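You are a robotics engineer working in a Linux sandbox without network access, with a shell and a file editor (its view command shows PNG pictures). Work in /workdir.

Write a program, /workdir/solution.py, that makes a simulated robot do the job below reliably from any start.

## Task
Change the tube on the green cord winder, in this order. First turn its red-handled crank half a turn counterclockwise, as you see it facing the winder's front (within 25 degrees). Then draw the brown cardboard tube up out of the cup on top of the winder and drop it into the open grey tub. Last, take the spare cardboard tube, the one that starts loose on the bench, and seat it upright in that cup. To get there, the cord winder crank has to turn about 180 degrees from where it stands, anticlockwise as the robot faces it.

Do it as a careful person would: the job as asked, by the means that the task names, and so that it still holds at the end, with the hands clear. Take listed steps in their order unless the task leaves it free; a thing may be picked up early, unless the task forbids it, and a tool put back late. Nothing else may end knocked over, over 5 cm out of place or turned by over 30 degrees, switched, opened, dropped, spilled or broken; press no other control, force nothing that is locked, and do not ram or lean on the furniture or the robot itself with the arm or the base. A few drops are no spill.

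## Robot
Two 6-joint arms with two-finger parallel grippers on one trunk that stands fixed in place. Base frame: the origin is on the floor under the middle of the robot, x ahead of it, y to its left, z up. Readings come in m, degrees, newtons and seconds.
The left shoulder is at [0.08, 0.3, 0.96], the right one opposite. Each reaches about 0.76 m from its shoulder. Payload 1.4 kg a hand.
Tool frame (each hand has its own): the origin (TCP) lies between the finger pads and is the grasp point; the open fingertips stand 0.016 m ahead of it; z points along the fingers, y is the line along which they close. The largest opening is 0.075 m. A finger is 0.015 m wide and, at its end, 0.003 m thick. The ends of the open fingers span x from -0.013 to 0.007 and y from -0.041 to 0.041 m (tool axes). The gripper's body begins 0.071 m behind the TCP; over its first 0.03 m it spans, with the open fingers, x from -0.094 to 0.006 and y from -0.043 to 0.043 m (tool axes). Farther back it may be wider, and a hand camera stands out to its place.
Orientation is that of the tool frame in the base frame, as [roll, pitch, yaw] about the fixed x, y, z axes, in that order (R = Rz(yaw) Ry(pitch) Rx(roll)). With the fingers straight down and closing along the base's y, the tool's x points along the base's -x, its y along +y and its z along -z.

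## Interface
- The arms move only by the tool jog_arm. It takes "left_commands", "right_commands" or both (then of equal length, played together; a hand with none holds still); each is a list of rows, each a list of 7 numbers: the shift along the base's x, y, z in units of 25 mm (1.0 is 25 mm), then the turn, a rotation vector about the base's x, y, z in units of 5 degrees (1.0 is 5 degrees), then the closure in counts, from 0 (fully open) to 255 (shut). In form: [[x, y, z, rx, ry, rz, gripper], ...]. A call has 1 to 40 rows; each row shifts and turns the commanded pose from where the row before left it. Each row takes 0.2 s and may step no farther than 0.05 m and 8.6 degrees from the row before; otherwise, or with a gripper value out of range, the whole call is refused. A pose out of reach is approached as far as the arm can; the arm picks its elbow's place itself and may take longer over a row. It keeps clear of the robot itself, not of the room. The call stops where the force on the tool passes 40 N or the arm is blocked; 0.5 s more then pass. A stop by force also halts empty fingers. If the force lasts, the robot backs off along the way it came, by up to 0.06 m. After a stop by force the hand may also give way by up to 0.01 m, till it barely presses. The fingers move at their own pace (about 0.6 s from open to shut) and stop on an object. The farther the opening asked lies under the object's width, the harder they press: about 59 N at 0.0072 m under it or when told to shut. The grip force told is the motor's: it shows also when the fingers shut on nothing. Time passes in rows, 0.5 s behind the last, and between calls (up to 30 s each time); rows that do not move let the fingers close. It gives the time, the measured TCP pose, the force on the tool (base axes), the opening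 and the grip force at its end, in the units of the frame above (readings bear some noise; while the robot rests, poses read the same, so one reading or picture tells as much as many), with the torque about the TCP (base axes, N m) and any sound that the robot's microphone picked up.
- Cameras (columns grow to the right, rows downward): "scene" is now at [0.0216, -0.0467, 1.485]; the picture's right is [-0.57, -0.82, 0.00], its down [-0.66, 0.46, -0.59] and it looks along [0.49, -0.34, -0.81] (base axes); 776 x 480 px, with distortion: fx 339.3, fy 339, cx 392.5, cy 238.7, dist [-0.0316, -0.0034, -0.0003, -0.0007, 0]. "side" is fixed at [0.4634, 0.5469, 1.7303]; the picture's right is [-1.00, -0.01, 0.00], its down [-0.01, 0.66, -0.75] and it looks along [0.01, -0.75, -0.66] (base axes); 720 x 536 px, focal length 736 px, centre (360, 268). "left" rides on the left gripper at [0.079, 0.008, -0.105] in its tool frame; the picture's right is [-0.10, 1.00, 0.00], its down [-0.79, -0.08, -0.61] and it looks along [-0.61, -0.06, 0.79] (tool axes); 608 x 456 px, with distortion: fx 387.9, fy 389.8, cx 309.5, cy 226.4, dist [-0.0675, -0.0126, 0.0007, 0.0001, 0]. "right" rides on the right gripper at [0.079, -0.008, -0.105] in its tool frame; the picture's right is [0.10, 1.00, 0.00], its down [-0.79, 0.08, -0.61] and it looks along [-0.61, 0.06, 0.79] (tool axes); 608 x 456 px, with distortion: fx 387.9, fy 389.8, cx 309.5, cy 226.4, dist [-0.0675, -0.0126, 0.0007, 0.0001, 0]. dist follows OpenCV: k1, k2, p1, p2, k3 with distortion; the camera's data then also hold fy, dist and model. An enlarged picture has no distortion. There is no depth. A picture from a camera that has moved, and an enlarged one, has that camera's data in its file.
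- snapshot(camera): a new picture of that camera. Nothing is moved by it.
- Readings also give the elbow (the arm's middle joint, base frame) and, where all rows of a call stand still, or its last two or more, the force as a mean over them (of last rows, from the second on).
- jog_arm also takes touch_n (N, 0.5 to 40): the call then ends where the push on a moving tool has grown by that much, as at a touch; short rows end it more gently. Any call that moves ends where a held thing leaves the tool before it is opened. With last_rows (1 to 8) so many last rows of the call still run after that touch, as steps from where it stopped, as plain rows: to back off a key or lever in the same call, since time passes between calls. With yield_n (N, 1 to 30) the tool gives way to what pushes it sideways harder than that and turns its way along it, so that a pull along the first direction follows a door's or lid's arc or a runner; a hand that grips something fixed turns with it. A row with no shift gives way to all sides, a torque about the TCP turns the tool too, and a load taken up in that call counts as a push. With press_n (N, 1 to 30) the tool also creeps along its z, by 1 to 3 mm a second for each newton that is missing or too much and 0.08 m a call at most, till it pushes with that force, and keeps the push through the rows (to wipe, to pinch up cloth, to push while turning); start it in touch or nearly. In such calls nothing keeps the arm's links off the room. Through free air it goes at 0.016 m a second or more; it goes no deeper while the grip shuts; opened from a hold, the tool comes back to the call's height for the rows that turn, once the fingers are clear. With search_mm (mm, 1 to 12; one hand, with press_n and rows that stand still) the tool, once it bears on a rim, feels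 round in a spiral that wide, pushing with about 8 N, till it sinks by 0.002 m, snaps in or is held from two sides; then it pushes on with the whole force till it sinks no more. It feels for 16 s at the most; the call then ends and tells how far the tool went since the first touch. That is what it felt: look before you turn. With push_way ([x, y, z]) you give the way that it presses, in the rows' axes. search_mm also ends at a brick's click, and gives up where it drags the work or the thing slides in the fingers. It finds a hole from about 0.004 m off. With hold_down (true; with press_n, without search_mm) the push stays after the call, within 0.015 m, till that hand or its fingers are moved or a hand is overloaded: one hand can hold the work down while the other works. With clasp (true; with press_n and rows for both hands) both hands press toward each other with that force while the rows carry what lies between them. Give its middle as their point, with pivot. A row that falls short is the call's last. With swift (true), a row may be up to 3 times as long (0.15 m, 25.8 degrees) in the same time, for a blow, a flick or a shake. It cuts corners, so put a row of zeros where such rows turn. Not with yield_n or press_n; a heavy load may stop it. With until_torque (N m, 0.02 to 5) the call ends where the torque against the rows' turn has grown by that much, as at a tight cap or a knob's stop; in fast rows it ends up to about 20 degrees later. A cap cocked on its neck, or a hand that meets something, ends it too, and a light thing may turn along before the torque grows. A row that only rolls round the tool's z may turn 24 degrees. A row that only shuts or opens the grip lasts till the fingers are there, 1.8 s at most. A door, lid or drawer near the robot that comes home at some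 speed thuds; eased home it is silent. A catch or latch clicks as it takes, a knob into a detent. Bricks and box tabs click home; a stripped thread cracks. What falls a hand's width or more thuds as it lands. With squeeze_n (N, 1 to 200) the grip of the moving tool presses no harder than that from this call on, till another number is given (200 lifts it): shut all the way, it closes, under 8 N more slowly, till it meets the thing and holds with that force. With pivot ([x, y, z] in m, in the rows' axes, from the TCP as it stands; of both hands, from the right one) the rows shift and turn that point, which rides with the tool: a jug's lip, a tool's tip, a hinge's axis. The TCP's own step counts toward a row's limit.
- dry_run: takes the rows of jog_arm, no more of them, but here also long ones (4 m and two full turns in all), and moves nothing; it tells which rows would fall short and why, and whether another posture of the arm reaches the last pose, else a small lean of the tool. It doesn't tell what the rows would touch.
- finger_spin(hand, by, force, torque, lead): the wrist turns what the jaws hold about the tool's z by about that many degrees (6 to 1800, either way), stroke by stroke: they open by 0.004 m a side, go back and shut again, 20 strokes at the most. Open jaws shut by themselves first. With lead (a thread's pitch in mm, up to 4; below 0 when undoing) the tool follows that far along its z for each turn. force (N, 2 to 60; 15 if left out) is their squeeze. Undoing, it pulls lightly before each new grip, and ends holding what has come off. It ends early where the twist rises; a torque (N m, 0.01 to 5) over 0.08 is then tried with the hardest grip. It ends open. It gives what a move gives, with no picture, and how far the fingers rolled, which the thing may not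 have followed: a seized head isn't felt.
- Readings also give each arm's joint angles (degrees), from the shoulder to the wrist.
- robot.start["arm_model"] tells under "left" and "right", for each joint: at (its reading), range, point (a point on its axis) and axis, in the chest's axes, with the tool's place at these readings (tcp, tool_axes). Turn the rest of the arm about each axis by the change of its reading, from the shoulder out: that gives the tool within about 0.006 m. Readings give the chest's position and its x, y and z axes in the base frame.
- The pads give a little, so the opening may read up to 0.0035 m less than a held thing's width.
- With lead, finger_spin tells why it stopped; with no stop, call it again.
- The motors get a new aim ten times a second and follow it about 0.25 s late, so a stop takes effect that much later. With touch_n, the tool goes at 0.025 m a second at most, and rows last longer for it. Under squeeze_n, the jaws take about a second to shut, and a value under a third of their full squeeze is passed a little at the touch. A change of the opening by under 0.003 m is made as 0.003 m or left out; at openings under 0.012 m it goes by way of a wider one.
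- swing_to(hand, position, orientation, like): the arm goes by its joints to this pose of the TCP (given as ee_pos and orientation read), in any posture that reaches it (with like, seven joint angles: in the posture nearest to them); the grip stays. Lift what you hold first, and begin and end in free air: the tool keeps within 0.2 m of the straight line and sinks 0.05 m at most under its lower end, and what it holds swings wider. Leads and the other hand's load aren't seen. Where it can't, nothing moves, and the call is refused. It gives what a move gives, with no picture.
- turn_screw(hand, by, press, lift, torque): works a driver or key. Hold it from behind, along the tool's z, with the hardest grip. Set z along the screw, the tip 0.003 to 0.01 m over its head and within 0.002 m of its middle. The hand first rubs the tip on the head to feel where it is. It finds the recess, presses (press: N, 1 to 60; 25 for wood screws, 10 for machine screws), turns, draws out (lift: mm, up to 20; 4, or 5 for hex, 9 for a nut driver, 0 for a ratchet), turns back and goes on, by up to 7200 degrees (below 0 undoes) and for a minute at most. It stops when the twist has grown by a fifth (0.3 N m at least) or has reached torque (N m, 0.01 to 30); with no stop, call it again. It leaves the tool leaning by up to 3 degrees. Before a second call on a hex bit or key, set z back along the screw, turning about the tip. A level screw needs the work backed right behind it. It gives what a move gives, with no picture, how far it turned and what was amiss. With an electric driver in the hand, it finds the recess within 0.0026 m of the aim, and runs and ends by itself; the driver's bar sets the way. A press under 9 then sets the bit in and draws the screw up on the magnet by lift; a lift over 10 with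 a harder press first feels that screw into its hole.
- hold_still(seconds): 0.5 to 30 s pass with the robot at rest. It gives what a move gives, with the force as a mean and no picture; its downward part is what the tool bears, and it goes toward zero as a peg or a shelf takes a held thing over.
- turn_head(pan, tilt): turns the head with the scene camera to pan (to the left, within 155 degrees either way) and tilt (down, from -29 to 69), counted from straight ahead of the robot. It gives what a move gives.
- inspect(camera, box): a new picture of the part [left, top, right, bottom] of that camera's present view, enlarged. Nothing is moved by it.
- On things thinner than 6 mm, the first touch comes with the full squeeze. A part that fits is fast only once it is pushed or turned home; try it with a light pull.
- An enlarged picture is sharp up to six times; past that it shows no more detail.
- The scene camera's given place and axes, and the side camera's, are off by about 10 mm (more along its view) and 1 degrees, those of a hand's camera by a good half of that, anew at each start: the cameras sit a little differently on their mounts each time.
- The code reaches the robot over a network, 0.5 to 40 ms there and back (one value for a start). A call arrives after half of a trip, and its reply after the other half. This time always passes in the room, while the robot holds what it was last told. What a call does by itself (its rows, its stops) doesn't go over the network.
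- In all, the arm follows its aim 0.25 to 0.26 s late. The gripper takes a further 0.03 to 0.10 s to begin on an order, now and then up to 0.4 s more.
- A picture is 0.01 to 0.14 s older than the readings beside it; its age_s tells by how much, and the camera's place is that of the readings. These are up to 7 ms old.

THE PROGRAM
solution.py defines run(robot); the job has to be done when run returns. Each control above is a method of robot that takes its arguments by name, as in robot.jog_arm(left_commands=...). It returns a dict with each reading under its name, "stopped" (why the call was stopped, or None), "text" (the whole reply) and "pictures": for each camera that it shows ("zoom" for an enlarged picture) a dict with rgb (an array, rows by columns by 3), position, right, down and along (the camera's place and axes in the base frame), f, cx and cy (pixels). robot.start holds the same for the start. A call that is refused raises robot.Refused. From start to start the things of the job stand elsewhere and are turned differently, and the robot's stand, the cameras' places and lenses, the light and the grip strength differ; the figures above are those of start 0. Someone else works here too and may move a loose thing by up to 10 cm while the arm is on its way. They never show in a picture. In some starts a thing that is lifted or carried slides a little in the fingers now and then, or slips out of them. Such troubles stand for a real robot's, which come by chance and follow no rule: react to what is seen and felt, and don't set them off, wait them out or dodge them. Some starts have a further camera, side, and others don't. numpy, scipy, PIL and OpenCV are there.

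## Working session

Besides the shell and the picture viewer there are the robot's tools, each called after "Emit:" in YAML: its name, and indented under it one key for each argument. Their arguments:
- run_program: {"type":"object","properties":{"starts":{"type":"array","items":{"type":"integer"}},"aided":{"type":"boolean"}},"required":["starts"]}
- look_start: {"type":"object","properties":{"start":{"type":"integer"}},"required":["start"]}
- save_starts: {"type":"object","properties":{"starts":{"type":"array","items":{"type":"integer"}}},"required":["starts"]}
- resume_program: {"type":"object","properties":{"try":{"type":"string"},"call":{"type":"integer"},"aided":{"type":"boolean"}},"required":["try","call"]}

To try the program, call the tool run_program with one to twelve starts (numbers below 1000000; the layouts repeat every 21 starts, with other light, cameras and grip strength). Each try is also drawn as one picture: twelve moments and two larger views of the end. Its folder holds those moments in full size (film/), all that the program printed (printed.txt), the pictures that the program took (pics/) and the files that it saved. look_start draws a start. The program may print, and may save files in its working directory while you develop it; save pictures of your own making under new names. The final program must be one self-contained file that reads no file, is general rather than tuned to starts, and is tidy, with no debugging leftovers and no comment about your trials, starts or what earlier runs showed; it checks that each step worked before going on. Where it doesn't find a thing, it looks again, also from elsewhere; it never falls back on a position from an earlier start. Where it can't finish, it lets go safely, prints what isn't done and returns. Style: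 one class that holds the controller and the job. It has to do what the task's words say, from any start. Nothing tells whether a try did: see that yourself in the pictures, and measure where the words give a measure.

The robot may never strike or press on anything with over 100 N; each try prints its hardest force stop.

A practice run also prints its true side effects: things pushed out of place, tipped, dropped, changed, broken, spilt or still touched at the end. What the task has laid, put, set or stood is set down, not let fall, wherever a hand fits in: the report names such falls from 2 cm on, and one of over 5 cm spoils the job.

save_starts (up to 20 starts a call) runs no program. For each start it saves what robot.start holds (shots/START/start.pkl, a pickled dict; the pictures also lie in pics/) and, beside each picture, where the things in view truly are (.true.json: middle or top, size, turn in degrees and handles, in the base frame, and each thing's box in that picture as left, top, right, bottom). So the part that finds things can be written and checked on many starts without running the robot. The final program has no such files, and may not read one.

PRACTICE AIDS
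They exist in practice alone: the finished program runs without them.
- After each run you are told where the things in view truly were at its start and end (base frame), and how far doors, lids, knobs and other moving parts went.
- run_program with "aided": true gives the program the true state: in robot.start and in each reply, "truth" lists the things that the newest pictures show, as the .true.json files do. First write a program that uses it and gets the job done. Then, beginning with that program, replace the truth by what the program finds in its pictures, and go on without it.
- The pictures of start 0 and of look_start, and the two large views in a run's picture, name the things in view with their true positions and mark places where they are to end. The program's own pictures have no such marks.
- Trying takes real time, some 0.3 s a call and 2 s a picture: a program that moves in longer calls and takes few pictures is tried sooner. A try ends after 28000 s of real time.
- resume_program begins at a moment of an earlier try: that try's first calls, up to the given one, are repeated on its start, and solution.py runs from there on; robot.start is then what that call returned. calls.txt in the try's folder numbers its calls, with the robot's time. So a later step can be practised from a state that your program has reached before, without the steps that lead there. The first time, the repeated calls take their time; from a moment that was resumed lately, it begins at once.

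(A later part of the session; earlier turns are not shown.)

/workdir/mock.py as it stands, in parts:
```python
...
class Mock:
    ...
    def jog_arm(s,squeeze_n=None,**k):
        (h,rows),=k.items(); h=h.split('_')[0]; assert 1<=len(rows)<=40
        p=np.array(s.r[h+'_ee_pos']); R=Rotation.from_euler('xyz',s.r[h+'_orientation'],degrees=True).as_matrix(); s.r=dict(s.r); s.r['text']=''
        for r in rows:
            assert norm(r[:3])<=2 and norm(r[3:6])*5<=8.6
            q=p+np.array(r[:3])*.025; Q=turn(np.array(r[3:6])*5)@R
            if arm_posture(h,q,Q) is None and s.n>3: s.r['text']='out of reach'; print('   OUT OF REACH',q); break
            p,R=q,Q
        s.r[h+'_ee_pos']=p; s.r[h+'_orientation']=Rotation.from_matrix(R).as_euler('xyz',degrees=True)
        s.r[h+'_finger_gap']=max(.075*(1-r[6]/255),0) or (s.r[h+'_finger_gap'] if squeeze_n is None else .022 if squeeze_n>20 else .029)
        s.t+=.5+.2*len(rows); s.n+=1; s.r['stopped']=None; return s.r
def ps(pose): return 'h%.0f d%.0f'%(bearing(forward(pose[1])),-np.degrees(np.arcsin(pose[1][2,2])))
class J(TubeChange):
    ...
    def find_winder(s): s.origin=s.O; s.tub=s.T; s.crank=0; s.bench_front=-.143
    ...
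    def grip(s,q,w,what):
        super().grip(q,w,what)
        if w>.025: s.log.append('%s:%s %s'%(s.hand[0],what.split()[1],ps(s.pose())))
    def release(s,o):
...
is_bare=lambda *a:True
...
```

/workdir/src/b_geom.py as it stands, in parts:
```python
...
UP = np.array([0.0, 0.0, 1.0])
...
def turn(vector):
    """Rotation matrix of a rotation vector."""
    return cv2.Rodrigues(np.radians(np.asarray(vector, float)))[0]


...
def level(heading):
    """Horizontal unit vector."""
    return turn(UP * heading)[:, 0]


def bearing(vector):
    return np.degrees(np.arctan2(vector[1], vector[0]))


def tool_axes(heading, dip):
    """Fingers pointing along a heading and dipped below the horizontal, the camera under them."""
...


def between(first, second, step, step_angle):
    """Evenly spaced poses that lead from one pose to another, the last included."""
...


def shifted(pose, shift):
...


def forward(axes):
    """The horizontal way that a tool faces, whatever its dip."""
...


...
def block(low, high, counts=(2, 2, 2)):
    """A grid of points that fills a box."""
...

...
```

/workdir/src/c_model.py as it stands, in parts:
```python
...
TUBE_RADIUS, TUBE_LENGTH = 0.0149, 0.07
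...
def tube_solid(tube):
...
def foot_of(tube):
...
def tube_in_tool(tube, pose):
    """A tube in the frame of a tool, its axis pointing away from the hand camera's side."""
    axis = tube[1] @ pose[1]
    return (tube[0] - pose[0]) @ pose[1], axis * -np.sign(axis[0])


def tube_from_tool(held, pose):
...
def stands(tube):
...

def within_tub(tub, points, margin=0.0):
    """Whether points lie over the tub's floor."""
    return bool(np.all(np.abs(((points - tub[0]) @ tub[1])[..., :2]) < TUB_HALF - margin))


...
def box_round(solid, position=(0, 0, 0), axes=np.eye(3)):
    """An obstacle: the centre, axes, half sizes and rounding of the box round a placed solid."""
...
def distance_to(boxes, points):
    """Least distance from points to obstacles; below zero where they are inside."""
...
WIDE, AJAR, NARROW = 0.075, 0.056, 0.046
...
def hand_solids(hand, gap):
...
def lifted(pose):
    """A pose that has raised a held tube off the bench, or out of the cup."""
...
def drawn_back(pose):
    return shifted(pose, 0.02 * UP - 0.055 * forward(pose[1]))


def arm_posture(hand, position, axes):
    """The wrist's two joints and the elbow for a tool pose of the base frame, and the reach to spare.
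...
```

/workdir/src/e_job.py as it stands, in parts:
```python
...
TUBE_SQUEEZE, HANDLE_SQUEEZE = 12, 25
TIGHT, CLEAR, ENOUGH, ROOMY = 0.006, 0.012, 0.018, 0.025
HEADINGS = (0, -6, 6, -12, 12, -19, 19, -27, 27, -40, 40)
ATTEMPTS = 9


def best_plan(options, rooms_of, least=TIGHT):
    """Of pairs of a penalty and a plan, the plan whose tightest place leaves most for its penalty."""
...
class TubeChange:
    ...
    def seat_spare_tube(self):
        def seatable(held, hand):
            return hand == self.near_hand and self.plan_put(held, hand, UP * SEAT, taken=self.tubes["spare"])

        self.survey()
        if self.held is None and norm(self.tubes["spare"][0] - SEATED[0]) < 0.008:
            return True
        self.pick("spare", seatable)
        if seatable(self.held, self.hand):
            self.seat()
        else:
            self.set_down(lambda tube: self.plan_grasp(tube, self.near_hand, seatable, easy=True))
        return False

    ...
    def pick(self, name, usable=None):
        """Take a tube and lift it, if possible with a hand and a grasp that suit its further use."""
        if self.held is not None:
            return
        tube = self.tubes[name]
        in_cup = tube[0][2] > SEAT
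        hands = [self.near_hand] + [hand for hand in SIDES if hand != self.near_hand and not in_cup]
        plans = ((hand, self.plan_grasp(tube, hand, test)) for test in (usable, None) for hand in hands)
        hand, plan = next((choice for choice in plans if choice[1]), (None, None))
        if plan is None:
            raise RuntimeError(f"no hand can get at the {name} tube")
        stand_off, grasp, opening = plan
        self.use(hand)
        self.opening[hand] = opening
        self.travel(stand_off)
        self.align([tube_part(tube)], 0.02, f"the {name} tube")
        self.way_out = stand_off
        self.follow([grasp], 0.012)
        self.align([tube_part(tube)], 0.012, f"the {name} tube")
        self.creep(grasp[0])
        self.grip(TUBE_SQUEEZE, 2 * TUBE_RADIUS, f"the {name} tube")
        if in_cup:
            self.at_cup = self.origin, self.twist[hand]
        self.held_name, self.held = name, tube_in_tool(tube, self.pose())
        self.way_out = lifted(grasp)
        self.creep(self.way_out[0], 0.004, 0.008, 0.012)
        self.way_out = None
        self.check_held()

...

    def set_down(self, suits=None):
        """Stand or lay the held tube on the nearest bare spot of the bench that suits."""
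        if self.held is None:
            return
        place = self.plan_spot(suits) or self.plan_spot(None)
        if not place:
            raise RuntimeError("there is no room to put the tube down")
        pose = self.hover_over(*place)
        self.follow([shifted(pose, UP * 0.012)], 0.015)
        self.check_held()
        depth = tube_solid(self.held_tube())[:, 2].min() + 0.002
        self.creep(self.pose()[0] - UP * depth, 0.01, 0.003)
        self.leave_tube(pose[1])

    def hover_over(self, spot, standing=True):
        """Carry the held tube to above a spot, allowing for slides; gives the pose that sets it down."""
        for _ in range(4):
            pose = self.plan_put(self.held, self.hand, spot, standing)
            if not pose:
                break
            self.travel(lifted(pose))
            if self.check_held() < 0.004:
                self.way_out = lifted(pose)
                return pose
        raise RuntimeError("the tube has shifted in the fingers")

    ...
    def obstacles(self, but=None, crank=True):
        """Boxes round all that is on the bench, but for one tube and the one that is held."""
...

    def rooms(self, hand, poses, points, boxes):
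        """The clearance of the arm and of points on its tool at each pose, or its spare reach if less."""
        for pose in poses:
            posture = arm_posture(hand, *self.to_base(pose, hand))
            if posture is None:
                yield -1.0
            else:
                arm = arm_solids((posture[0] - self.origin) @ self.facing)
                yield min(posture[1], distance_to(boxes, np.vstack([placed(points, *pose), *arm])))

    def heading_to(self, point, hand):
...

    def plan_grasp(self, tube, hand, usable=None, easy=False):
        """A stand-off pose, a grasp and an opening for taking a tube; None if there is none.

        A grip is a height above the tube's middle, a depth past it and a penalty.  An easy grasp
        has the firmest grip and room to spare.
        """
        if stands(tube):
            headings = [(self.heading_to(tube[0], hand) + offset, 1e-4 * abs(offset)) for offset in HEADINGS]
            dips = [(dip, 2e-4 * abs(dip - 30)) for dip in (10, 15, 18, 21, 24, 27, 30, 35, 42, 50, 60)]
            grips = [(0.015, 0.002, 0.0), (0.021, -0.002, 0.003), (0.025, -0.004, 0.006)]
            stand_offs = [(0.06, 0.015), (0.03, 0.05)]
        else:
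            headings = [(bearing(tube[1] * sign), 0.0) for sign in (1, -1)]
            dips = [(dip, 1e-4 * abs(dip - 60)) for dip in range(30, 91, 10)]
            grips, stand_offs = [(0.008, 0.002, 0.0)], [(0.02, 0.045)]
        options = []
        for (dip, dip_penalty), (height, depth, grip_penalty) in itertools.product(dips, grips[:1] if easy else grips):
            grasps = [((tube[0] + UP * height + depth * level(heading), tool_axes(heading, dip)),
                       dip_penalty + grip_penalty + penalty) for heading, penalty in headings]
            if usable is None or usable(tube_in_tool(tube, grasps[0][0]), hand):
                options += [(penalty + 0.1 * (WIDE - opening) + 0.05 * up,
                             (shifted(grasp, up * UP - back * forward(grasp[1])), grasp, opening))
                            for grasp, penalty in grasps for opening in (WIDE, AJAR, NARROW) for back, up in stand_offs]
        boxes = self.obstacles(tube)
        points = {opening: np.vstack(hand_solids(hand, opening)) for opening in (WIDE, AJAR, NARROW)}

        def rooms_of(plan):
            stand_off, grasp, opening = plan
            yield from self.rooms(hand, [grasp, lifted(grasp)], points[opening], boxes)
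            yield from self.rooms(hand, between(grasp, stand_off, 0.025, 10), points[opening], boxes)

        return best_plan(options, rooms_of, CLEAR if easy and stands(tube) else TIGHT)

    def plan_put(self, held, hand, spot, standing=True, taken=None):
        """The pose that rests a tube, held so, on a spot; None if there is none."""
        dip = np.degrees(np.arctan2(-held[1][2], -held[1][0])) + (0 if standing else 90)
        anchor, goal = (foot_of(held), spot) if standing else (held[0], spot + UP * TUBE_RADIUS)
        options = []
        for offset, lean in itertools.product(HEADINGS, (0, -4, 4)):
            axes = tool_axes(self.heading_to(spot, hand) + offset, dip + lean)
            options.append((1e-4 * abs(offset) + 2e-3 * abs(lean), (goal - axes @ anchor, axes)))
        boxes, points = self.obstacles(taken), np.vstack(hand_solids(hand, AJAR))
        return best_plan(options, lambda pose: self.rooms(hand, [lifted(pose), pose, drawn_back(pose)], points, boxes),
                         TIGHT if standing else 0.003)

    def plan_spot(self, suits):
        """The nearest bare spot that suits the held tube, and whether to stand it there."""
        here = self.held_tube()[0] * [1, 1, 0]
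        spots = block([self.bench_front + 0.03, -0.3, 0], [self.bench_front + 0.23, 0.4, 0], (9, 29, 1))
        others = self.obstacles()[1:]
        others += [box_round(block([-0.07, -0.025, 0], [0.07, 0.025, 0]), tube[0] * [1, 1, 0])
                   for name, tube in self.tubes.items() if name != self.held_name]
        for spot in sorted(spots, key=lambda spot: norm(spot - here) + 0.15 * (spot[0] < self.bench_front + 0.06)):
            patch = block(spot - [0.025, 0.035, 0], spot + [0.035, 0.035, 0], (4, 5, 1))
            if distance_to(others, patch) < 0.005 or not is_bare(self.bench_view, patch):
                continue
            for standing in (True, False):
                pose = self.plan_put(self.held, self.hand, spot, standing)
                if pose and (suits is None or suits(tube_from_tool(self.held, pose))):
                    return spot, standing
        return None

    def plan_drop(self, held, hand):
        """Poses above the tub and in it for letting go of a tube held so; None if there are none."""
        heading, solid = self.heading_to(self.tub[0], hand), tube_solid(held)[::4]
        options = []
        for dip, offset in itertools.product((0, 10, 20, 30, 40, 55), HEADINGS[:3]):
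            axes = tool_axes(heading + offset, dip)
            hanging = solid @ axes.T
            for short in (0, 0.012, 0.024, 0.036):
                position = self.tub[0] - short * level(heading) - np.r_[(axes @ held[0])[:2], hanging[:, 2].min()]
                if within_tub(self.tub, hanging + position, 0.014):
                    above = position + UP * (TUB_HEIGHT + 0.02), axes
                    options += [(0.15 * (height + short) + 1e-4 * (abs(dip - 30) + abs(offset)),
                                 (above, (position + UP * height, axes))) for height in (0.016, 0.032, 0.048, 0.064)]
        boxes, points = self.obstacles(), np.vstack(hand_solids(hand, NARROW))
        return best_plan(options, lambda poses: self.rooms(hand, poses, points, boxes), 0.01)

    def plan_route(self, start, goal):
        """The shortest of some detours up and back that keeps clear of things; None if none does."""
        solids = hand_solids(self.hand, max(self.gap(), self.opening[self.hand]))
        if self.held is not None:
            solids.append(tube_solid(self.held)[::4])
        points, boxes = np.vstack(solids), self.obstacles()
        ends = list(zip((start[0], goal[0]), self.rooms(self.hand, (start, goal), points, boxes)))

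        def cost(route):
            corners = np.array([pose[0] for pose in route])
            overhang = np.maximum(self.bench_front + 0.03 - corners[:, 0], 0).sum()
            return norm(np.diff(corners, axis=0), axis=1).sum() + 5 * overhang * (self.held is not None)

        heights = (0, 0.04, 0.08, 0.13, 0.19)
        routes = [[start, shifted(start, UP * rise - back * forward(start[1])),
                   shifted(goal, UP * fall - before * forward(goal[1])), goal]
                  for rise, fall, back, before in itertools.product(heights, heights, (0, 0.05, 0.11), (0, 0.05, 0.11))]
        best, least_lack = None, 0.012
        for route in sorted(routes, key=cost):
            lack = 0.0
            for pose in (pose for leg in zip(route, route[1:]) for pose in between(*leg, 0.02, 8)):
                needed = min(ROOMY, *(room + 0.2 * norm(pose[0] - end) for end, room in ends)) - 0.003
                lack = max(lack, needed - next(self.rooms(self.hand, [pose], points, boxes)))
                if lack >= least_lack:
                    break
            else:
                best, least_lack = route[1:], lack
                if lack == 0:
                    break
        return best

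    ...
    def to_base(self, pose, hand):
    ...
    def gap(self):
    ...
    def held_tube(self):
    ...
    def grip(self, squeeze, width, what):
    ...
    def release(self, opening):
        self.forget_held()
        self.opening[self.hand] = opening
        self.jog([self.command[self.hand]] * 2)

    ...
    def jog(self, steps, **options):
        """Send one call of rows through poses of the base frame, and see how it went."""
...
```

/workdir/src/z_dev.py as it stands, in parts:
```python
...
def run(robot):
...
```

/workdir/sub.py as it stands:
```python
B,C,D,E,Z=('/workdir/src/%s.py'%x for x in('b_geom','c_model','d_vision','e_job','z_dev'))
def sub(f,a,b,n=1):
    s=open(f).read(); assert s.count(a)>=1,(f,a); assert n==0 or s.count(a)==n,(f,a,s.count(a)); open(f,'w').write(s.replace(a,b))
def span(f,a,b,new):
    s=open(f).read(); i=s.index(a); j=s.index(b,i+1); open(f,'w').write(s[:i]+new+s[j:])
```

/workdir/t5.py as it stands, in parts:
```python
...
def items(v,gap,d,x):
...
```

View /workdir/view/m.png

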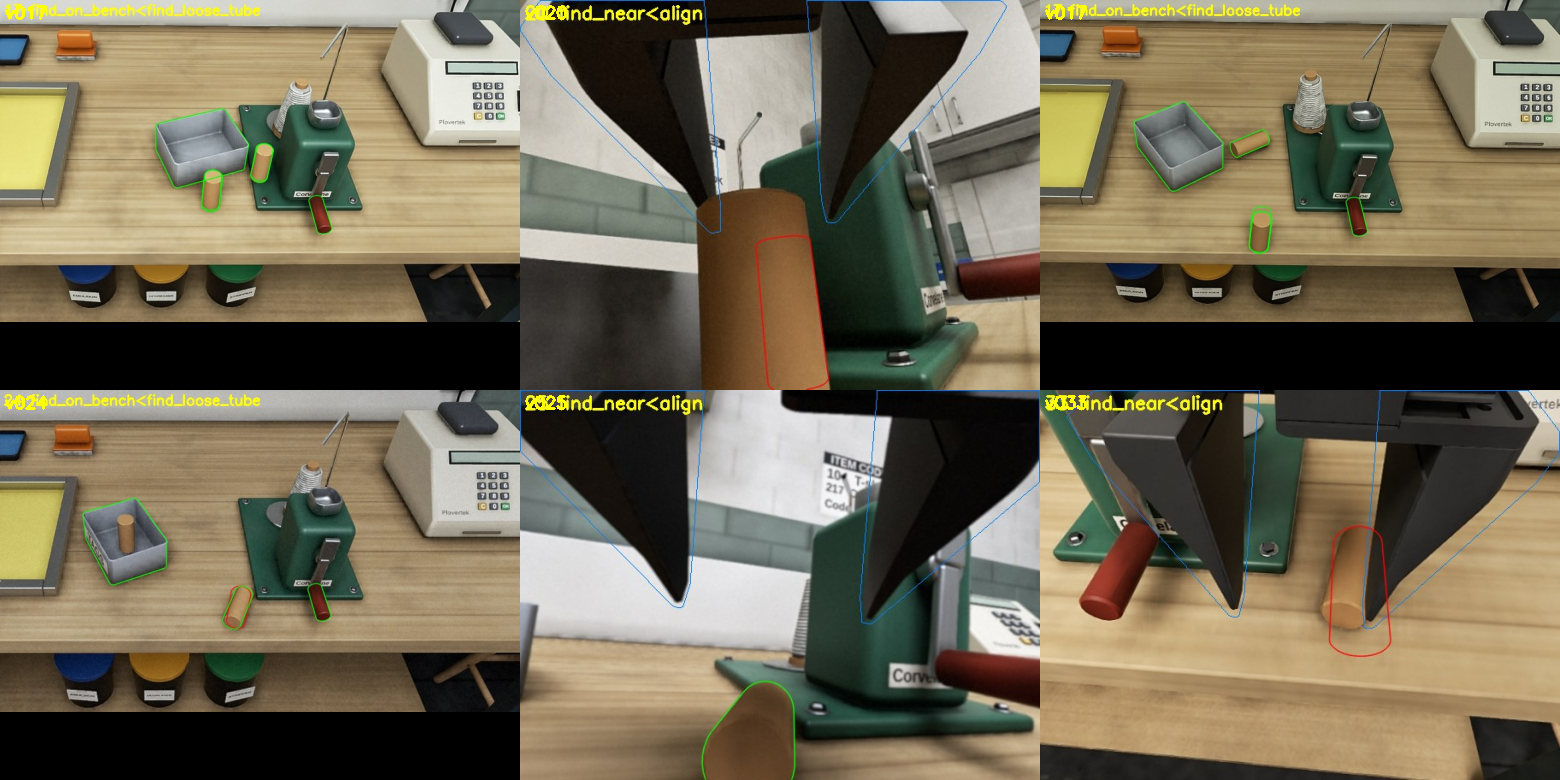

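```bash
cd /workdir && awk '$1>=162 && $1<=177' runs/014_start5/dev.txt | cut -c1-150 | head -14; echo; awk '$1>=398 && $1<=417' runs/014_start3/dev.txt | cut -c1-150; ls runs/014_start3/v*.jpg | tail -12 | tr '\n' ' '; ls runs/014_start5/film runs/014_start3/film | tr '\n' ' '
```

```text
162.7 creep [-104 -121   28] h-2 d28 r0 off [ 1.  -0.2  1.5] cmd [ -2  -3 -13] 
163.4 jog n1 [-105 -121   29] h-2 d29 r0 err [0 3 6] F[2 2 0] gap 27.7  
164.5 jog n2 [-105 -121   29] h-2 d29 r0 err [0 3 6] F[ 2  1 -2] gap 55.7  
166.2 jog n6 [-156 -117   59] h-2 d28 r0 err [ 4  2 10] F[ 4  0 -3] gap 55.7  
166.2 set_down == done right None cpu15.8
166.2 plan_route [-156 -117   59] > [-286 -227  213] > [-286 -227  213] 
169.0 jog n11 [-284 -224  217] h0 d26 r-1 err [2 3 4] F[ 2  3 -4] gap 55.7  
169.0   fit 32 find_on_bench<find_loose_tube q0.72 [ 1.3 -0.8 -0. ] [ 0.   0.  -0.7]
169.0 survey crank 178.4 tub [ 75. 287.] 171 spare [-112.8 -114.    14.9][ 1.   -0.01 -0.  ] 
169.0 plan_route [-284 -224  217] > [-131 -114   68] > [-131 -114   68] 
173.4 jog n12 [-131 -111   76] h-1 d89 r0 err [0 3 8] F[-9  0 -3] gap 55.7  
173.4   fit 33 find_near<align q0.15 [ 14.7 -26.2  20.8] [-0.7 -0.7 -0.4]
173.4 RAISE in align RuntimeError('the spare tube is not where it was') None ['chest axes: [[1.0, 0.0, 0.0], [0.0, 1.0, 0.0], [0.0, 0.0, 1.0]]', 'head
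173.4 plan_route [-131 -111   76] > [-286 -227  213] > [-286 -227  213] 

398.3 creep [-56 153  25] h22 d29 r0 off [1.4 0.5 2.7] cmd [ -1  -1 -17] 
399.0 jog n1 [-56 153  26] h22 d29 r0 err [1 1 7] F[ 2  0 -2] gap 28.2  
400.1 jog n2 [-56 152  26] h22 d29 r0 err [1 1 7] F[ 3  1 -2] gap 56.1  
401.9 jog n6 [-106  134   51] h22 d30 r0 err [1 1 5] F[ 4  2 -2] gap 56.1  
401.9 set_down == done right None cpu21.6
401.9 plan_route [-106  134   51] > [-342 -174  217] > [-342 -174  217] 
406.0 jog n18 [-343 -173  223] h1 d26 r0 err [-1  1  6] F[ 1  4 -4] gap 56.1  
406.0   fit 60 find_on_bench<find_tub q0.73 [-2.3  1.1 -0. ] [-0.  -0.   4.8]
406.0 survey crank 177.3 tub [ 61. 318.] 25 spare [-60.  151.6  14.9][0.93 0.38 0.  ] 
406.0 plan_route [-343 -173  223] > [-77 145  68] > [-77 145  68] 
412.1 jog n19 [-80 145  77] h23 d30 r0 err [-4  0  9] F[-3 -2  0] gap 75.0  
412.1   fit 61 find_near<align q0.57 [57.  12.9  5.5] [-0.5  1.2 -4.9]
412.1 RAISE in align RuntimeError('the spare tube is not where it was') None ['chest axes: [[1.0, 0.0, 0.0], [0.0, 1.0, 0.0], [0.0, 0.0, 1.0]]', 'head
412.1 plan_route [-80 145  77] > [-342 -174  217] > [-342 -174  217] 
416.5 jog n19 [-344 -171  225] h0 d26 r-0 err [-2  3  8] F[2 1 0] gap 75.0  
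416.5   fit 62 find_on_bench<find_tub q0.74 [-2.4  1.2 -0. ] [-0. -0.  5.]
416.5   fit 62 find_on_bench<find_loose_tube q0.34 [-0.   4.3  0. ] [-0.   0.  -1.2]
416.5 survey crank 177.3 tub [ 61. 318.] 25 spare [ 19.1 171.5  14.9][ 0.97  0.23 -0.  ] 
416.5 plan_route [-344 -171  225] > [-47 156 108] > [  2 167  68] 
runs/014_start3/v056.jpg runs/014_start3/v057.jpg runs/014_start3/v058.jpg runs/014_start3/v059.jpg runs/014_start3/v060.jpg runs/014_start3/v061.jpg runs/014_start3/v062.jpg runs/014_start3/v063.jpg runs/014_start3/v064.jpg runs/014_start3/v065.jpg runs/014_start3/v066.jpg runs/014_start3/v067.jpg runs/014_start3/film: 00_0s.png 01_11s.png 02_38s.png 03_58s.png 04_82s.png 05_108s.png 06_138s.png 07_177s.png 08_230s.png 09_298s.png 10_394s.png 11_472s.png  runs/014_start5/film: 00_0s.png 01_10s.png 02_28s.png 03_41s.png 04_62s.png 05_83s.png 06_103s.png 07_124s.png 08_159s.png 09_181s.png 10_215s.png 11_247s.png 
```

```bash
cd /workdir && cat > p2.py <<'EOF'
from sub import *
# lying tubes: steeper dips, and laying a tube down across the arm
sub(E,"for dip in range(30, 91, 10)]","for dip in range(30, 121, 10)]")
sub(E,'''                       dip_penalty + grip_penalty + penalty) for heading, penalty in headings]
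            if usable is None or usable(tube_in_tool(tube, grasps[0][0]), hand):
''','''                       dip_penalty + grip_penalty + penalty) for heading, penalty in headings]
            grasps = [(grasp, penalty) for grasp, penalty in grasps if arm_posture(hand, *self.to_base(grasp, hand))]
            if grasps and (usable is None or usable(tube_in_tool(tube, grasps[0][0]), hand)):
''')
span(E,'    def plan_put(self','        boxes, points = self.obstacles(taken)','''    def plan_put(self, held, hand, spot, lying=None, taken=None):
        """The pose that rests a tube, held so, on a spot; None if there is none.

        The tube stands, unless an angle to the arm is given at which it is to lie.
        """
        standing = lying is None
        dip = np.degrees(np.arctan2(-held[1][2], -held[1][0])) + (0 if standing else 90)
        anchor, goal = (foot_of(held), spot) if standing else (held[0], spot + UP * TUBE_RADIUS)
        options = []
        for offset, lean in itertools.product(HEADINGS if standing else [lying], (0, -4, 4)):
            axes = tool_axes(self.heading_to(spot, hand) + offset, dip + lean)
            options.append((1e-4 * abs(offset) + 2e-3 * abs(lean), (goal - axes @ anchor, axes)))
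''')
sub(E,'and whether to stand it there."""','and how it is to rest there."""')
sub(E,'''            for standing in (True, False):
                pose = self.plan_put(self.held, self.hand, spot, standing)
                if pose and (suits is None or suits(tube_from_tool(self.held, pose))):
                    return spot, standing
''','''            for lying in (None, 0, -50, 50, -80, 80):
                pose = self.plan_put(self.held, self.hand, spot, lying)
                if pose and (suits is None or suits(tube_from_tool(self.held, pose))):
                    return spot, lying
''')
sub(E,'def hover_over(self, spot, standing=True):','def hover_over(self, spot, lying=None):')
sub(E,'pose = self.plan_put(self.held, self.hand, spot, standing)\n            if not pose','pose = self.plan_put(self.held, self.hand, spot, lying)\n            if not pose')
EOF
python3 p2.py && cat > mk2.py <<'EOF'
import sys
from mock import *
rng=np.random.default_rng(int(sys.argv[1]))
class J2(J):
    def setup(s,i,tube):
        super().setup(i); del s.tubes['old']; s.tubes['spare']=tube
    def turn_crank(s): s.crank=180; return True
def go2(i,tube):
    import io,contextlib
    m=Mock(i); j=J2(m); j.setup(i,tube); t0=time.time(); out=io.StringIO()
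    j.find_winder(); j.crank=180
    if distance_to(j.obstacles(tube)[1:],tube_solid(tube))<.002: return False
    with contextlib.redirect_stdout(out): j.run()
    bad=[l for l in out.getvalue().split('\n') if l and not l.startswith('Done')]
    print(i,(tube[0][:2]*1e3).round(),'%.0f'%bearing(tube[1]),' | '.join(j.log[:7]),'cpu%.0f'%(time.time()-t0),sorted(set(b[-32:] for b in bad)) or 'OK',flush=True); return True
for i in map(int,sys.argv[2:]):
    while not go2(i,(np.array([rng.uniform(-.12,.05),rng.uniform(.06,.22),TUBE_RADIUS]),level(rng.uniform(-90,90)))): pass
EOF
(OMP_NUM_THREADS=1 python3 mk2.py 1 0 1 2 3 4 5 6 7 8 9 > a.txt &  OMP_NUM_THREADS=1 python3 mk2.py 2 10 11 12 13 14 15 16 17 18 19 > b.txt; wait); cat a.txt b.txt
```

```text
0 [-33. 212.] -64  cpu2 [' the tub; seating the spare tube', 'ere is no clear way for the hand']
1 [ 21. 125.] 9  cpu2 [' the tub; seating the spare tube', 'ere is no clear way for the hand']
2 [-115.  181.] 7  cpu3 [' the tub; seating the spare tube', 'ere is no clear way for the hand']
3 [-64. 186.] -35  cpu2 [' the tub; seating the spare tube', 'ere is no clear way for the hand']
4 [-85. 102.] 45  cpu3 [' the tub; seating the spare tube', 'ere is no clear way for the hand']
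5 [-72. 138.] 87  cpu2 [' the tub; seating the spare tube', 'ere is no clear way for the hand']
6 [ 43. 176.] 7  cpu2 [' the tub; seating the spare tube', 'ere is no clear way for the hand']
7 [-73.  86.] 85  cpu2 [' the tub; seating the spare tube', 'ere is no clear way for the hand']
8 [ 12. 158.] 75  cpu3 [' the tub; seating the spare tube', 'ere is no clear way for the hand']
9 [-113.  145.] -7  cpu2 [' the tub; seating the spare tube', 'ere is no clear way for the hand']
10 [-76. 108.] 57  cpu2 [' the tub; seating the spare tube', 'ere is no clear way for the hand']
11 [-104.  156.] 41  cpu3 [' the tub; seating the spare tube', 'ere is no clear way for the hand']
12 [ -8. 150.] -63  cpu2 [' the tub; seating the spare tube', 'ere is no clear way for the hand']
13 [-66. 208.] -5  cpu2 [' the tub; seating the spare tube', 'ere is no clear way for the hand']
14 [-86. 202.] 32  cpu3 [' the tub; seating the spare tube', 'ere is no clear way for the hand']
15 [ 24. 163.] -17  cpu2 [' the tub; seating the spare tube', 'ere is no clear way for the hand']
16 [-32. 155.] 65  cpu2 [' the tub; seating the spare tube', 'ere is no clear way for the hand']
17 [-46. 203.] 20  cpu2 [' the tub; seating the spare tube', 'ere is no clear way for the hand']
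18 [ 21. 140.] 35  cpu3 [' the tub; seating the spare tube', 'ere is no clear way for the hand']
19 [-62. 144.] -51  cpu2 [' the tub; seating the spare tube', 'ere is no clear way for the hand']
```

```bash
cd /workdir && sed -i 's/^    with contextlib.redirect_stdout(out): j.run()/    j.origin=np.zeros(3)\n&/' mk2.py && (OMP_NUM_THREADS=1 timeout 550 python3 mk2.py 1 0 1 2 3 4 5 6 7 8 9 > a.txt &  OMP_NUM_THREADS=1 timeout 550 python3 mk2.py 2 10 11 12 13 14 15 16 17 18 19 > b.txt; wait); cat a.txt b.txt
```

```text
0 [-33. 212.] -64  cpu1 ['Not done: seating the spare tube', 'o hand can get at the spare tube']
1 [ 21. 125.] 9 r:spare h9 d50 | ->[-108  179   18]L h-56 d54 | r:spare h124 d80 | ->[  0   0 157] h5 d14 cpu10 OK
2 [-115.  181.] 7 r:spare h7 d30 | ->[-92 156  13]L h33 d30 | r:spare h33 d30 | ->[-92 156  13]L h33 d30 | r:spare h33 d30 | ->[-92 156  13]L h33 d30 | r:spare h33 d30 cpu103 ['Not done: seating the spare tube']
3 [-64. 186.] -35 r:spare h-35 d30 | ->[-95 161  13]L h24 d30 | r:spare h24 d30 | ->[-95 161  13]L h24 d30 | r:spare h24 d30 | ->[-95 161  13]L h24 d30 | r:spare h24 d30 cpu171 ['Not done: seating the spare tube']
4 [-85. 102.] 45  cpu1 ['Not done: seating the spare tube', 'o hand can get at the spare tube']
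5 [-72. 138.] 87 l:spare h-93 d40 | ->[-140  173   13]L h-40 d40 | r:spare h-40 d30 | ->[-115  -85   18]L h87 d34 | r:spare h-93 d90 | ->[  0   0 157] h11 d4 cpu18 OK
6 [ 43. 176.] 7  cpu0 ['Not done: seating the spare tube', 'o hand can get at the spare tube']
7 [-73.  86.] 85  cpu4 ['Not done: seating the spare tube', 'o hand can get at the spare tube']
8 [ 12. 158.] 75  cpu0 ['Not done: seating the spare tube', 'o hand can get at the spare tube']
9 [-113.  145.] -7 r:spare h-7 d30 | ->[-95 135  13]L h26 d30 | r:spare h26 d30 | ->[-95 135  13]L h26 d30 | r:spare h26 d30 | ->[-95 135  13]L h26 d30 | r:spare h26 d30 cpu157 ['Not done: seating the spare tube']
10 [-76. 108.] 57  cpu1 ['Not done: seating the spare tube', 'o hand can get at the spare tube']
11 [-104.  156.] 41 r:spare h41 d30 | ->[-129  106   18]L h-63 d34 | r:spare h117 d70 | ->[-63 150  -2] h23 d24 | r:spare h23 d30 | ->[  0   0 157] h5 d30 cpu9 OK
12 [ -8. 150.] -63 l:spare h-63 d50 | ->[-140  123   13]L h-40 d50 | r:spare h-40 d30 | ->[-111  -85   18]L h93 d34 | r:spare h-87 d90 | ->[  0   0 157] h16 d4 cpu11 OK
13 [-66. 208.] -5 r:spare h-5 d30 | ->[-92 180  13]L h34 d30 | r:spare h34 d30 | ->[-92 180  13]L h34 d30 | r:spare h34 d30 | ->[-92 180  13]L h34 d30 | r:spare h34 d30 cpu169 ['Not done: seating the spare tube']
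14 [-86. 202.] 32 r:spare h32 d30 | ->[-111  -85   18]L h93 d34 | r:spare h-87 d90 | ->[  0   0 157] h16 d4 cpu13 OK
15 [ 24. 163.] -17  cpu0 ['Not done: seating the spare tube', 'o hand can get at the spare tube']
16 [-32. 155.] 65  cpu1 ['Not done: seating the spare tube', 'o hand can get at the spare tube']
17 [-46. 203.] 20 r:spare h20 d30 | ->[-69 183  18]L h29 d34 | r:spare h29 d40 | ->[-69 183  13]L h29 d36 cpu35 ['Not done: seating the spare tube', 'o hand can get at the spare tube']
18 [ 21. 140.] 35 r:spare h35 d50 | ->[-135  152   13]L h-52 d50 | l:spare h-52 d30 | ->[-139  148   13]L h-42 d30 | r:spare h-42 d30 | ->[-115  -85   18]L h87 d34 | r:spare h-93 d90 cpu18 OK
19 [-62. 144.] -51 r:spare h-51 d40 | ->[-133  178   13]L h-54 d40 | l:spare h-54 d30 | ->[-138  174   13]L h-44 d30 | r:spare h-44 d30 | ->[-129  106   18]L h-63 d34 | r:spare h117 d70 cpu11 OK
```

```bash
cd /workdir && cp src/e_job.py e_job_before_recovery.py && cat > p3.py <<'EOF'
from sub import *
span(E,'    def plan_grasp(self','    def plan_drop(self','''    def plan_grasp(self, tube, hand, usable=None, easy=False):
        """A stand-off pose, a grasp and an opening for taking a tube; None if there is none.

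        A grip is a height above the tube's middle, a turn about the vertical and a penalty; turned, it
        takes a lying tube by its ends.  An easy grasp has the firmest grip and room to spare.
        """
        if stands(tube):
            headings = [(self.heading_to(tube[0], hand) + offset, 1e-4 * abs(offset)) for offset in HEADINGS]
            dips = [(dip, 2e-4 * abs(dip - 30)) for dip in (10, 15, 18, 21, 24, 27, 30, 35, 42, 50, 60)]
            grips = [(0.015, 0.002, 0, 0.0), (0.021, -0.002, 0, 0.003), (0.025, -0.004, 0, 0.006)]
            stand_offs = [(0.06, 0.015), (0.03, 0.05)]
        else:
            headings = [(bearing(tube[1] * sign), 0.0) for sign in (1, -1)]
            dips = [(dip, 1e-4 * abs(dip - 50)) for dip in range(30, 111, 5)]
            grips = [(0.008, 0.002, 0, 0.0), (0.008, 0.002, 90, 0.01)]
            stand_offs = [(0.02, 0.045), (0.035, 0.035)]
        options = []
        for (dip, dip_penalty), (height, depth, across, grip_penalty) in itertools.product(dips, grips[:1] if easy else grips):
            grasps = [((tube[0] + UP * height + depth * level(heading + across), tool_axes(heading + across, dip)),
                       dip_penalty + grip_penalty + penalty) for heading, penalty in headings]
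            grasps = [(grasp, penalty) for grasp, penalty in grasps if arm_posture(hand, *self.to_base(grasp, hand))]
            if grasps and (usable is None or usable(tube_in_tool(tube, grasps[0][0]), hand)):
                options += [(penalty + 0.1 * (WIDE - opening) + 0.05 * up,
                             (shifted(grasp, up * UP - back * forward(grasp[1])), grasp, opening))
                            for grasp, penalty in grasps for back, up in stand_offs
                            for opening in ((WIDE,) if across else (WIDE, AJAR, NARROW))]
        boxes = self.obstacles(tube)
        points = {opening: np.vstack(hand_solids(hand, opening)) for opening in (WIDE, AJAR, NARROW)}

        def rooms_of(plan):
            stand_off, grasp, opening = plan
            yield from self.rooms(hand, [grasp, lifted(grasp)], points[opening], boxes)
            yield from self.rooms(hand, between(grasp, stand_off, 0.025, 10), points[opening], boxes)

        return best_plan(options, rooms_of, TIGHT if not stands(tube) else CLEAR if easy else TIGHT)

    def plan_put(self, held, hand, spot, rise=90, offsets=HEADINGS, taken=None):
        """The pose that rests a tube, held so, on a spot; None if there is none.

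        The tube's axis is to rise by a given angle, and the hand to face some way off the arm's heading.
        """
        dips = [(dip + lean, 2e-3 * abs(lean)) for lean in (0, -4, 4)
                for dip in [np.degrees(np.arctan2(-held[1][2], -held[1][0])) + 90 - rise]]
        if by_ends(held):
            dips = [(dip, 0.0) for dip in (35, 45, 55) if rise == 0]
        options = []
        for dip, penalty in dips:
            axes = tool_axes(0, dip)
            lowest = np.r_[(axes @ held[0])[:2], (tube_solid(held) @ axes[2]).min()]
            for offset in offsets:
                facing = turn(UP * (self.heading_to(spot, hand) + offset))
                options.append((penalty + 1e-4 * abs(offset), (spot - facing @ lowest, facing @ axes)))
        boxes, points = self.obstacles(taken), np.vstack(hand_solids(hand, WIDE if by_ends(held) else AJAR))
        return best_plan(options, lambda pose: self.rooms(hand, [lifted(pose), pose, drawn_back(pose)], points, boxes),
                         TIGHT if rise else 0.003)

    def plan_spot(self, suits):
        """The nearest bare spot that suits the held tube, and how it is to rest there."""
        here = self.held_tube()[0] * [1, 1, 0]
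        spots = block([self.bench_front + 0.03, -0.3, 0], [self.bench_front + 0.23, 0.4, 0], (9, 29, 1))
        others = self.obstacles()[1:]
        others += [box_round(block([-0.07, -0.025, 0], [0.07, 0.025, 0]), tube[0] * [1, 1, 0])
                   for name, tube in self.tubes.items() if name != self.held_name]
        for spot in sorted(spots, key=lambda spot: norm(spot - here) + 0.15 * (spot[0] < self.bench_front + 0.06)):
            patch = block(spot - [0.025, 0.035, 0], spot + [0.035, 0.035, 0], (4, 5, 1))
            if distance_to(others, patch) < 0.005 or not is_bare(self.bench_view, patch):
                continue
            for way in WAYS_TO_REST:
                pose = self.plan_put(self.held, self.hand, spot, *way)
                if pose and (suits is None or suits(tube_from_tool(self.held, pose))):
                    return spot, *way
        return None

''')
sub(E,'ATTEMPTS = 9\n','''WAYS_TO_REST = [(90, HEADINGS), (-90, (-80, 80, -100, 100, -115, 115, -130, 130)), (0, [0]), (0, [-50]), (0, [50])]
ATTEMPTS = 10
''')
sub(E,'def hover_over(self, spot, lying=None):','def hover_over(self, *place):')
sub(E,'pose = self.plan_put(self.held, self.hand, spot, lying)\n            if not pose','pose = self.plan_put(self.held, self.hand, *place)\n            if not pose')
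sub(E,'''    def set_down(self, suits=None):
        """Stand or lay the held tube on the nearest bare spot of the bench that suits."""''','''    def set_down(self, *wishes):
        """Stand or lay the held tube on a bare spot of the bench, meeting the first wish that can be met."""''')
sub(E,'place = self.plan_spot(suits) or self.plan_spot(None)','place = next(filter(None, map(self.plan_spot, (*wishes, None))), None)')
sub(E,'''            self.set_down(lambda tube: self.plan_grasp(tube, self.near_hand, seatable, easy=True))
''','''            self.set_down(lambda tube: self.plan_grasp(tube, self.near_hand, seatable, easy=True),
                          lambda tube: self.plan_grasp(tube, self.near_hand, easy=True))
''')
sub(E,'np.vstack(hand_solids(hand, NARROW))\n','np.vstack(hand_solids(hand, WIDE if by_ends(held) else NARROW))\n')
sub(E,'''        self.opening[self.hand] = opening
        self.jog([self.command[self.hand]] * 2)''','''        self.opening[self.hand] = WIDE if self.gap() > opening else opening
        self.jog([self.command[self.hand]] * 2)''')
sub(E,'self.grip(TUBE_SQUEEZE, 2 * TUBE_RADIUS, f"the {name} tube")','self.grip(TUBE_SQUEEZE, np.ptp(tube_solid(tube) @ grasp[1][:, 1]), f"the {name} tube")')
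sub(C,'''    return (tube[0] - pose[0]) @ pose[1], axis * -np.sign(axis[0])
''','''    return (tube[0] - pose[0]) @ pose[1], -axis if axis[0] > 0 else axis
''')
sub(C,'''def within_tub(''','''def by_ends(held):
    return abs(held[1][1]) > 0.7


def within_tub(''')
EOF
python3 p3.py && python3 - <<'EOF'
import re
s=open('/workdir/mock.py').read()
s=s.replace(".022 if squeeze_n>20 else .029)",".022 if squeeze_n>20 else s.w)").replace("super().grip(q,w,what)","s.robot.w=w-.001; super().grip(q,w,what)")
s=s.replace("def ps(pose): return 'h%.0f d%.0f'%(bearing(forward(pose[1])),-np.degrees(np.arcsin(pose[1][2,2])))","def ps(pose): return 'h%.0f d%.0f'%(bearing(forward(pose[1])),np.degrees(np.arctan2(-pose[1][2,2],pose[1][:,2]@forward(pose[1]))))")
s=s.replace("what.split()[1],ps","what.split()[1][0]+'E'*int(w>.05),ps")
open('/workdir/mock.py','w').write(s)
EOF
(OMP_NUM_THREADS=1 timeout 550 python3 mk2.py 1 0 1 2 3 4 5 6 7 8 9 > a.txt &  OMP_NUM_THREADS=1 timeout 550 python3 mk2.py 2 10 11 12 13 14 15 16 17 18 19 > b.txt; wait); cat a.txt b.txt
```

```text
0 [-33. 212.] -64  cpu1 ['Not done: seating the spare tube', 'o hand can get at the spare tube']
1 [ 21. 125.] 9 r:s h9 d50 | ->[-97 116  18]L h74 d54 | r:s h74 d80 | ->[  0   0 157] h-1 d-14 cpu11 OK
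2 [-115.  181.] 7 r:s h7 d30 | ->[-113 -100   68] h-104 d120 | r:s h11 d21 | ->[  0   0 157] h18 d17 cpu12 OK
3 [-64. 186.] -35 r:s h-35 d30 | ->[-88 175  68] h140 d120 | r:s h25 d30 | ->[  0   0 157] h5 d30 cpu4 OK
4 [-85. 102.] 45 l:sE h-45 d30 | ->[-29 156  13]L h-80 d35 | r:s h10 d30 | ->[-113  125   68] h145 d120 | r:s h30 d30 | ->[  0   0 157] h15 d30 cpu11 OK
5 [-72. 138.] 87 r:sE h-3 d50 | ->[-130  156   13]L h28 d35 | r:sE h28 d30 | ->[-96  94  13]L h28 d35 | r:sE h28 d30 | ->[-130  156   13]L h28 d35 | r:sE h28 d30 cpu31 ['Not done: seating the spare tube']
6 [ 43. 176.] 7  cpu1 ['Not done: seating the spare tube', 'o hand can get at the spare tube']
7 [-73.  86.] 85  cpu6 ['Not done: seating the spare tube', 'o hand can get at the spare tube']
8 [ 12. 158.] 75 l:sE h-15 d40 | ->[-72 143  13]L h-79 d35 | r:s h11 d30 | ->[-113  125   68] h145 d120 | r:s h30 d30 | ->[  0   0 157] h15 d30 cpu10 OK
9 [-113.  145.] -7 r:s h-7 d30 | ->[-113  150   68] h143 d120 | r:s h28 d30 | ->[  0   0 157] h10 d30 cpu5 OK
10 [-76. 108.] 57 r:sE h-33 d30 | ->[-107 -110   13]L h9 d35 | r:sE h9 d30 | ->[-107 -110   13]L h9 d35 | r:sE h9 d30 | ->[-107 -110   13]L h9 d35 | r:sE h9 d30 cpu46 ['Not done: seating the spare tube']
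11 [-104.  156.] 41 r:s h41 d30 | ->[-63 150  68] h138 d120 | r:s h23 d30 | ->[  0   0 157] h5 d30 cpu3 OK
12 [ -8. 150.] -63 l:s h-63 d50 | ->[-113  125   68] h-153 d140 | r:s h45 d30 | ->[  0   0 157] h16 d30 cpu4 OK
13 [-66. 208.] -5 r:s h-5 d30 | ->[-113  125   68] h145 d120 | r:s h30 d30 | ->[  0   0 157] h15 d30 cpu8 OK
14 [-86. 202.] 32 r:s h32 d30 | ->[-90 176  69] h151 d124 cpu5 ['Not done: seating the spare tube', 'ere is no clear way for the hand']
15 [ 24. 163.] -17 l:s h-17 d35 | ->[-88 200  68] h-142 d125 cpu11 ['Not done: seating the spare tube', 'ere is no clear way for the hand']
16 [-32. 155.] 65  cpu2 ['Not done: seating the spare tube', 'o hand can get at the spare tube']
17 [-46. 203.] 20 r:s h20 d30 | ->[-90 152  69] h142 d124 | r:s h27 d30 | ->[  0   0 157] h10 d32 cpu7 OK
18 [ 21. 140.] 35 r:s h35 d50 | ->[-20 135  13]L h25 d50 cpu29 ['Not done: seating the spare tube', 'ere is no clear way for the hand']
19 [-62. 144.] -51 r:s h-51 d40 | ->[ 54 139  18]L h18 d44 cpu15 ['Not done: seating the spare tube', 'ere is no clear way for the hand']
```

```bash
cd /workdir && sed -i 's/(0.008, 0.002, 90, 0.01)/(0.008, 0.002, 90, 0.03)/' src/e_job.py && cat > mk3.py <<'EOF'
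import sys
sys.argv=['',0]
exec(open('mk2.py').read())
_pr=J2.plan_route
def pr(s,a,b):
    r=_pr(s,a,b)
    if r is None and not getattr(s,'told',0):
        s.told=1
        solids = hand_solids(s.hand, max(s.gap(), s.opening[s.hand])); 
        if s.held is not None: solids.append(tube_solid(s.held)[::4])
        pts=np.vstack(solids); boxes=s.obstacles()
        print('NONE',s.hand,s.held_name,(a[0]*1e3).round(),ps(a),(b[0]*1e3).round(),ps(b),file=sys.stderr)
        for rise in (0,.04,.08):
            print([round(x*1e3) for x in s.rooms(s.hand,[a]+between(shifted(a,UP*rise),b,.03,10),pts,boxes)],file=sys.stderr)
    return r
J2.plan_route=pr
for i,x,y,a in [(14,-86,202,32),(15,24,163,-17),(18,21,140,35),(19,-62,144,-51)]:
    go2(i,(np.array([x/1e3,y/1e3,TUBE_RADIUS]),level(a)))
EOF
OMP_NUM_THREADS=1 python3 mk3.py
```

```text
14 [-86. 202.] 32 r:s h32 d30 | ->[-113  200   68] h-75 d120 cpu5 ['Not done: seating the spare tube', 'ere is no clear way for the hand']
15 [ 24. 163.] -17 l:s h-17 d35 | ->[-88 200  68] h-142 d125 cpu7 ['Not done: seating the spare tube', 'ere is no clear way for the hand']
18 [ 21. 140.] 35 r:s h35 d50 | ->[-20 135  13]L h25 d50 cpu27 ['Not done: seating the spare tube', 'ere is no clear way for the hand']
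19 [-62. 144.] -51 r:s h-51 d40 | ->[ 54 139  18]L h18 d44 cpu14 ['Not done: seating the spare tube', 'ere is no clear way for the hand']NONE right None [-125.  245.   51.] h-75 d120 [-290. -270.  220.] h0 d25
[9, -1, -11, 5, 25, 26, 30, 47, 68, 87, 100, 115, 133, 155, 178, 198, 210, 222, 233, 231]
[9, 8, 15, 30, 32, 41, 52, 69, 83, 97, 111, 125, 141, 161, 183, 205, 215, 225, 231, 231]
[9, -1000, -1000, 18, 31, 46, 60, 76, 92, 105, 116, 128, 144, 164, 185, 203, 214, 223, 229, 231]
NONE left None [-51. 229.  51.] h-142 d125 [-340.  570.  220.] h0 d25
[10, -8, -1, 6, 29, 43, 61, 84, 108, 134, 159, 178, 198, 217, 237, 236, 231]
[10, 21, 24, 31, 46, 65, 85, 103, 124, 146, 171, 188, 205, 223, 234, 234, 231]
[10, 6, 28, 51, 72, 86, 103, 121, 140, 159, 179, 198, 213, 224, 229, 232, 231]
NONE right spare [ 23. 141.  45.] h35 d50 [-95. 155.  56.] h144 d136
[21, 17, 11, 6, 3, 1, 1, 3, 7, 11, 11, 3, 2, 2, 20]
[21, 4, -1000, -1000, -1000, -1000, -1000, -1000, 1, 7, 16, 7, 4, 2, 20]
[21, -1000, -1000, -1000, -1000, -1000, -1000, -1000, -1000, 2, 12, 15, 8, 2, 20]
NONE right spare [-61. 142.  45.] h-51 d40 [-93. 157.  55.] h124 d130
[19, 20, 18, 15, 14, 12, 12, 9, 9, 5, 2, 8, 6, 7, 10, 1, 10, 20, 22]
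[19, 13, 11, 9, 7, 6, 4, 4, 3, 4, 4, 6, 7, 10, 12, 7, 10, 22, 22]
[19, -1000, -1000, -1000, -1000, -1000, -1000, -1000, -1000, -1000, -1000, -1000, -1000, 6, 10, 14, 10, 23, 22]
```

```bash
cd /workdir && cat > p4.py <<'EOF'
from sub import *
sub(C,'return shifted(pose, 0.02 * UP - 0.055 * forward(pose[1]))','return shifted(pose, -0.058 * pose[1][:, 2])')
sub(E,'def rooms(self, hand, poses, points, boxes):','def rooms(self, hand, poses, points, boxes, slack=0.0):')
sub(E,'or its spare reach if less."""','or its spare reach if less.\n\n        The slack is added to the spare reach.\n        """')
sub(E,'yield min(posture[1], distance_to','yield min(posture[1] + slack, distance_to')
sub(E,'self.rooms(self.hand, (start, goal), points, boxes)))','self.rooms(self.hand, (start, goal), points, boxes, ENOUGH)))')
sub(E,'next(self.rooms(self.hand, [pose], points, boxes)))','next(self.rooms(self.hand, [pose], points, boxes, ENOUGH)))')
EOF
python3 p4.py; (OMP_NUM_THREADS=1 timeout 550 python3 mk2.py 1 0 1 2 3 4 5 6 7 8 9 > a.txt &  OMP_NUM_THREADS=1 timeout 550 python3 mk2.py 2 10 11 12 13 14 15 16 17 18 19 > b.txt; wait); cat a.txt b.txt | cut -c1-200
```

```text
0 [-33. 212.] -64  cpu1 ['Not done: seating the spare tube', 'o hand can get at the spare tube']
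1 [ 21. 125.] 9 r:s h9 d50 | ->[-97 116  18]L h74 d54 | r:s h74 d80 | ->[  0   0 157] h-1 d-14 cpu12 OK
2 [-115.  181.] 7 r:s h7 d30 | ->[-113  -75   68] h-101 d120 | r:s h14 d21 | ->[  0   0 157] h18 d17 cpu10 OK
3 [-64. 186.] -35 r:s h-35 d30 | ->[-65 152  69] h136 d124 | r:s h21 d30 | ->[  0   0 157] h5 d32 cpu2 OK
4 [-85. 102.] 45 l:sE h-45 d30 | ->[-29 156  13]L h-80 d35 | r:s h10 d30 | ->[-115  151   69] h148 d124 | r:s h33 d30 | ->[  0   0 157] h15 d28 cpu9 OK
5 [-72. 138.] 87 r:sE h-3 d50 | ->[-130  156   13]L h28 d35 | r:sE h28 d30 | ->[-96  94  13]L h28 d35 | r:sE h28 d30 | ->[-130  156   13]L h28 d35 | r:sE h28 d30 cpu33 ['Not done: seating the spare tu
6 [ 43. 176.] 7  cpu1 ['Not done: seating the spare tube', 'o hand can get at the spare tube']
7 [-73.  86.] 85  cpu7 ['Not done: seating the spare tube', 'o hand can get at the spare tube']
8 [ 12. 158.] 75 l:sE h-15 d40 | ->[-72 143  13]L h-79 d35 | r:s h11 d30 | ->[-115  151   69] h148 d124 | r:s h33 d30 | ->[  0   0 157] h15 d28 cpu10 OK
9 [-113.  145.] -7 r:s h-7 d30 | ->[-113  150   68] h143 d120 | r:s h28 d30 | ->[  0   0 157] h10 d30 cpu5 OK
10 [-76. 108.] 57 r:sE h-33 d30 | ->[-107 -110   13]L h9 d35 | r:sE h9 d30 | ->[-107 -110   13]L h9 d35 | r:sE h9 d30 | ->[-107 -110   13]L h9 d35 | r:sE h9 d30 cpu48 ['Not done: seating the spare tub
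11 [-104.  156.] 41 r:s h41 d30 | ->[-63 150  68] h138 d120 | r:s h23 d30 | ->[  0   0 157] h5 d30 cpu2 OK
12 [ -8. 150.] -63 l:s h-63 d50 | ->[-43 185  13]L h-81 d50 cpu23 ['Not done: seating the spare tube', 'ere is no clear way for the hand']
13 [-66. 208.] -5 r:s h-5 d30 | ->[-115  151   69] h148 d124 | r:s h33 d30 | ->[  0   0 157] h15 d28 cpu4 OK
14 [-86. 202.] 32 r:s h32 d30 | ->[-65 151  69] h148 d124 | r:s h33 d30 | ->[  0   0 157] h16 d32 cpu2 OK
15 [ 24. 163.] -17 l:s h-17 d35 | ->[-88 200  68] h-142 d125 | r:s h35 d30 | ->[  0   0 157] h15 d30 cpu3 OK
16 [-32. 155.] 65  cpu1 ['Not done: seating the spare tube', 'o hand can get at the spare tube']
17 [-46. 203.] 20 r:s h20 d30 | ->[-115  201   69] h148 d124 | r:s h33 d30 | ->[  0   0 157] h10 d32 cpu5 OK
18 [ 21. 140.] 35 r:s h35 d50 | ->[-20 135  13]L h25 d50 cpu28 ['Not done: seating the spare tube', 'ere is no clear way for the hand']
19 [-62. 144.] -51 r:s h-51 d40 | ->[ 54 139  18]L h18 d44 cpu13 ['Not done: seating the spare tube', 'ere is no clear way for the hand']
```

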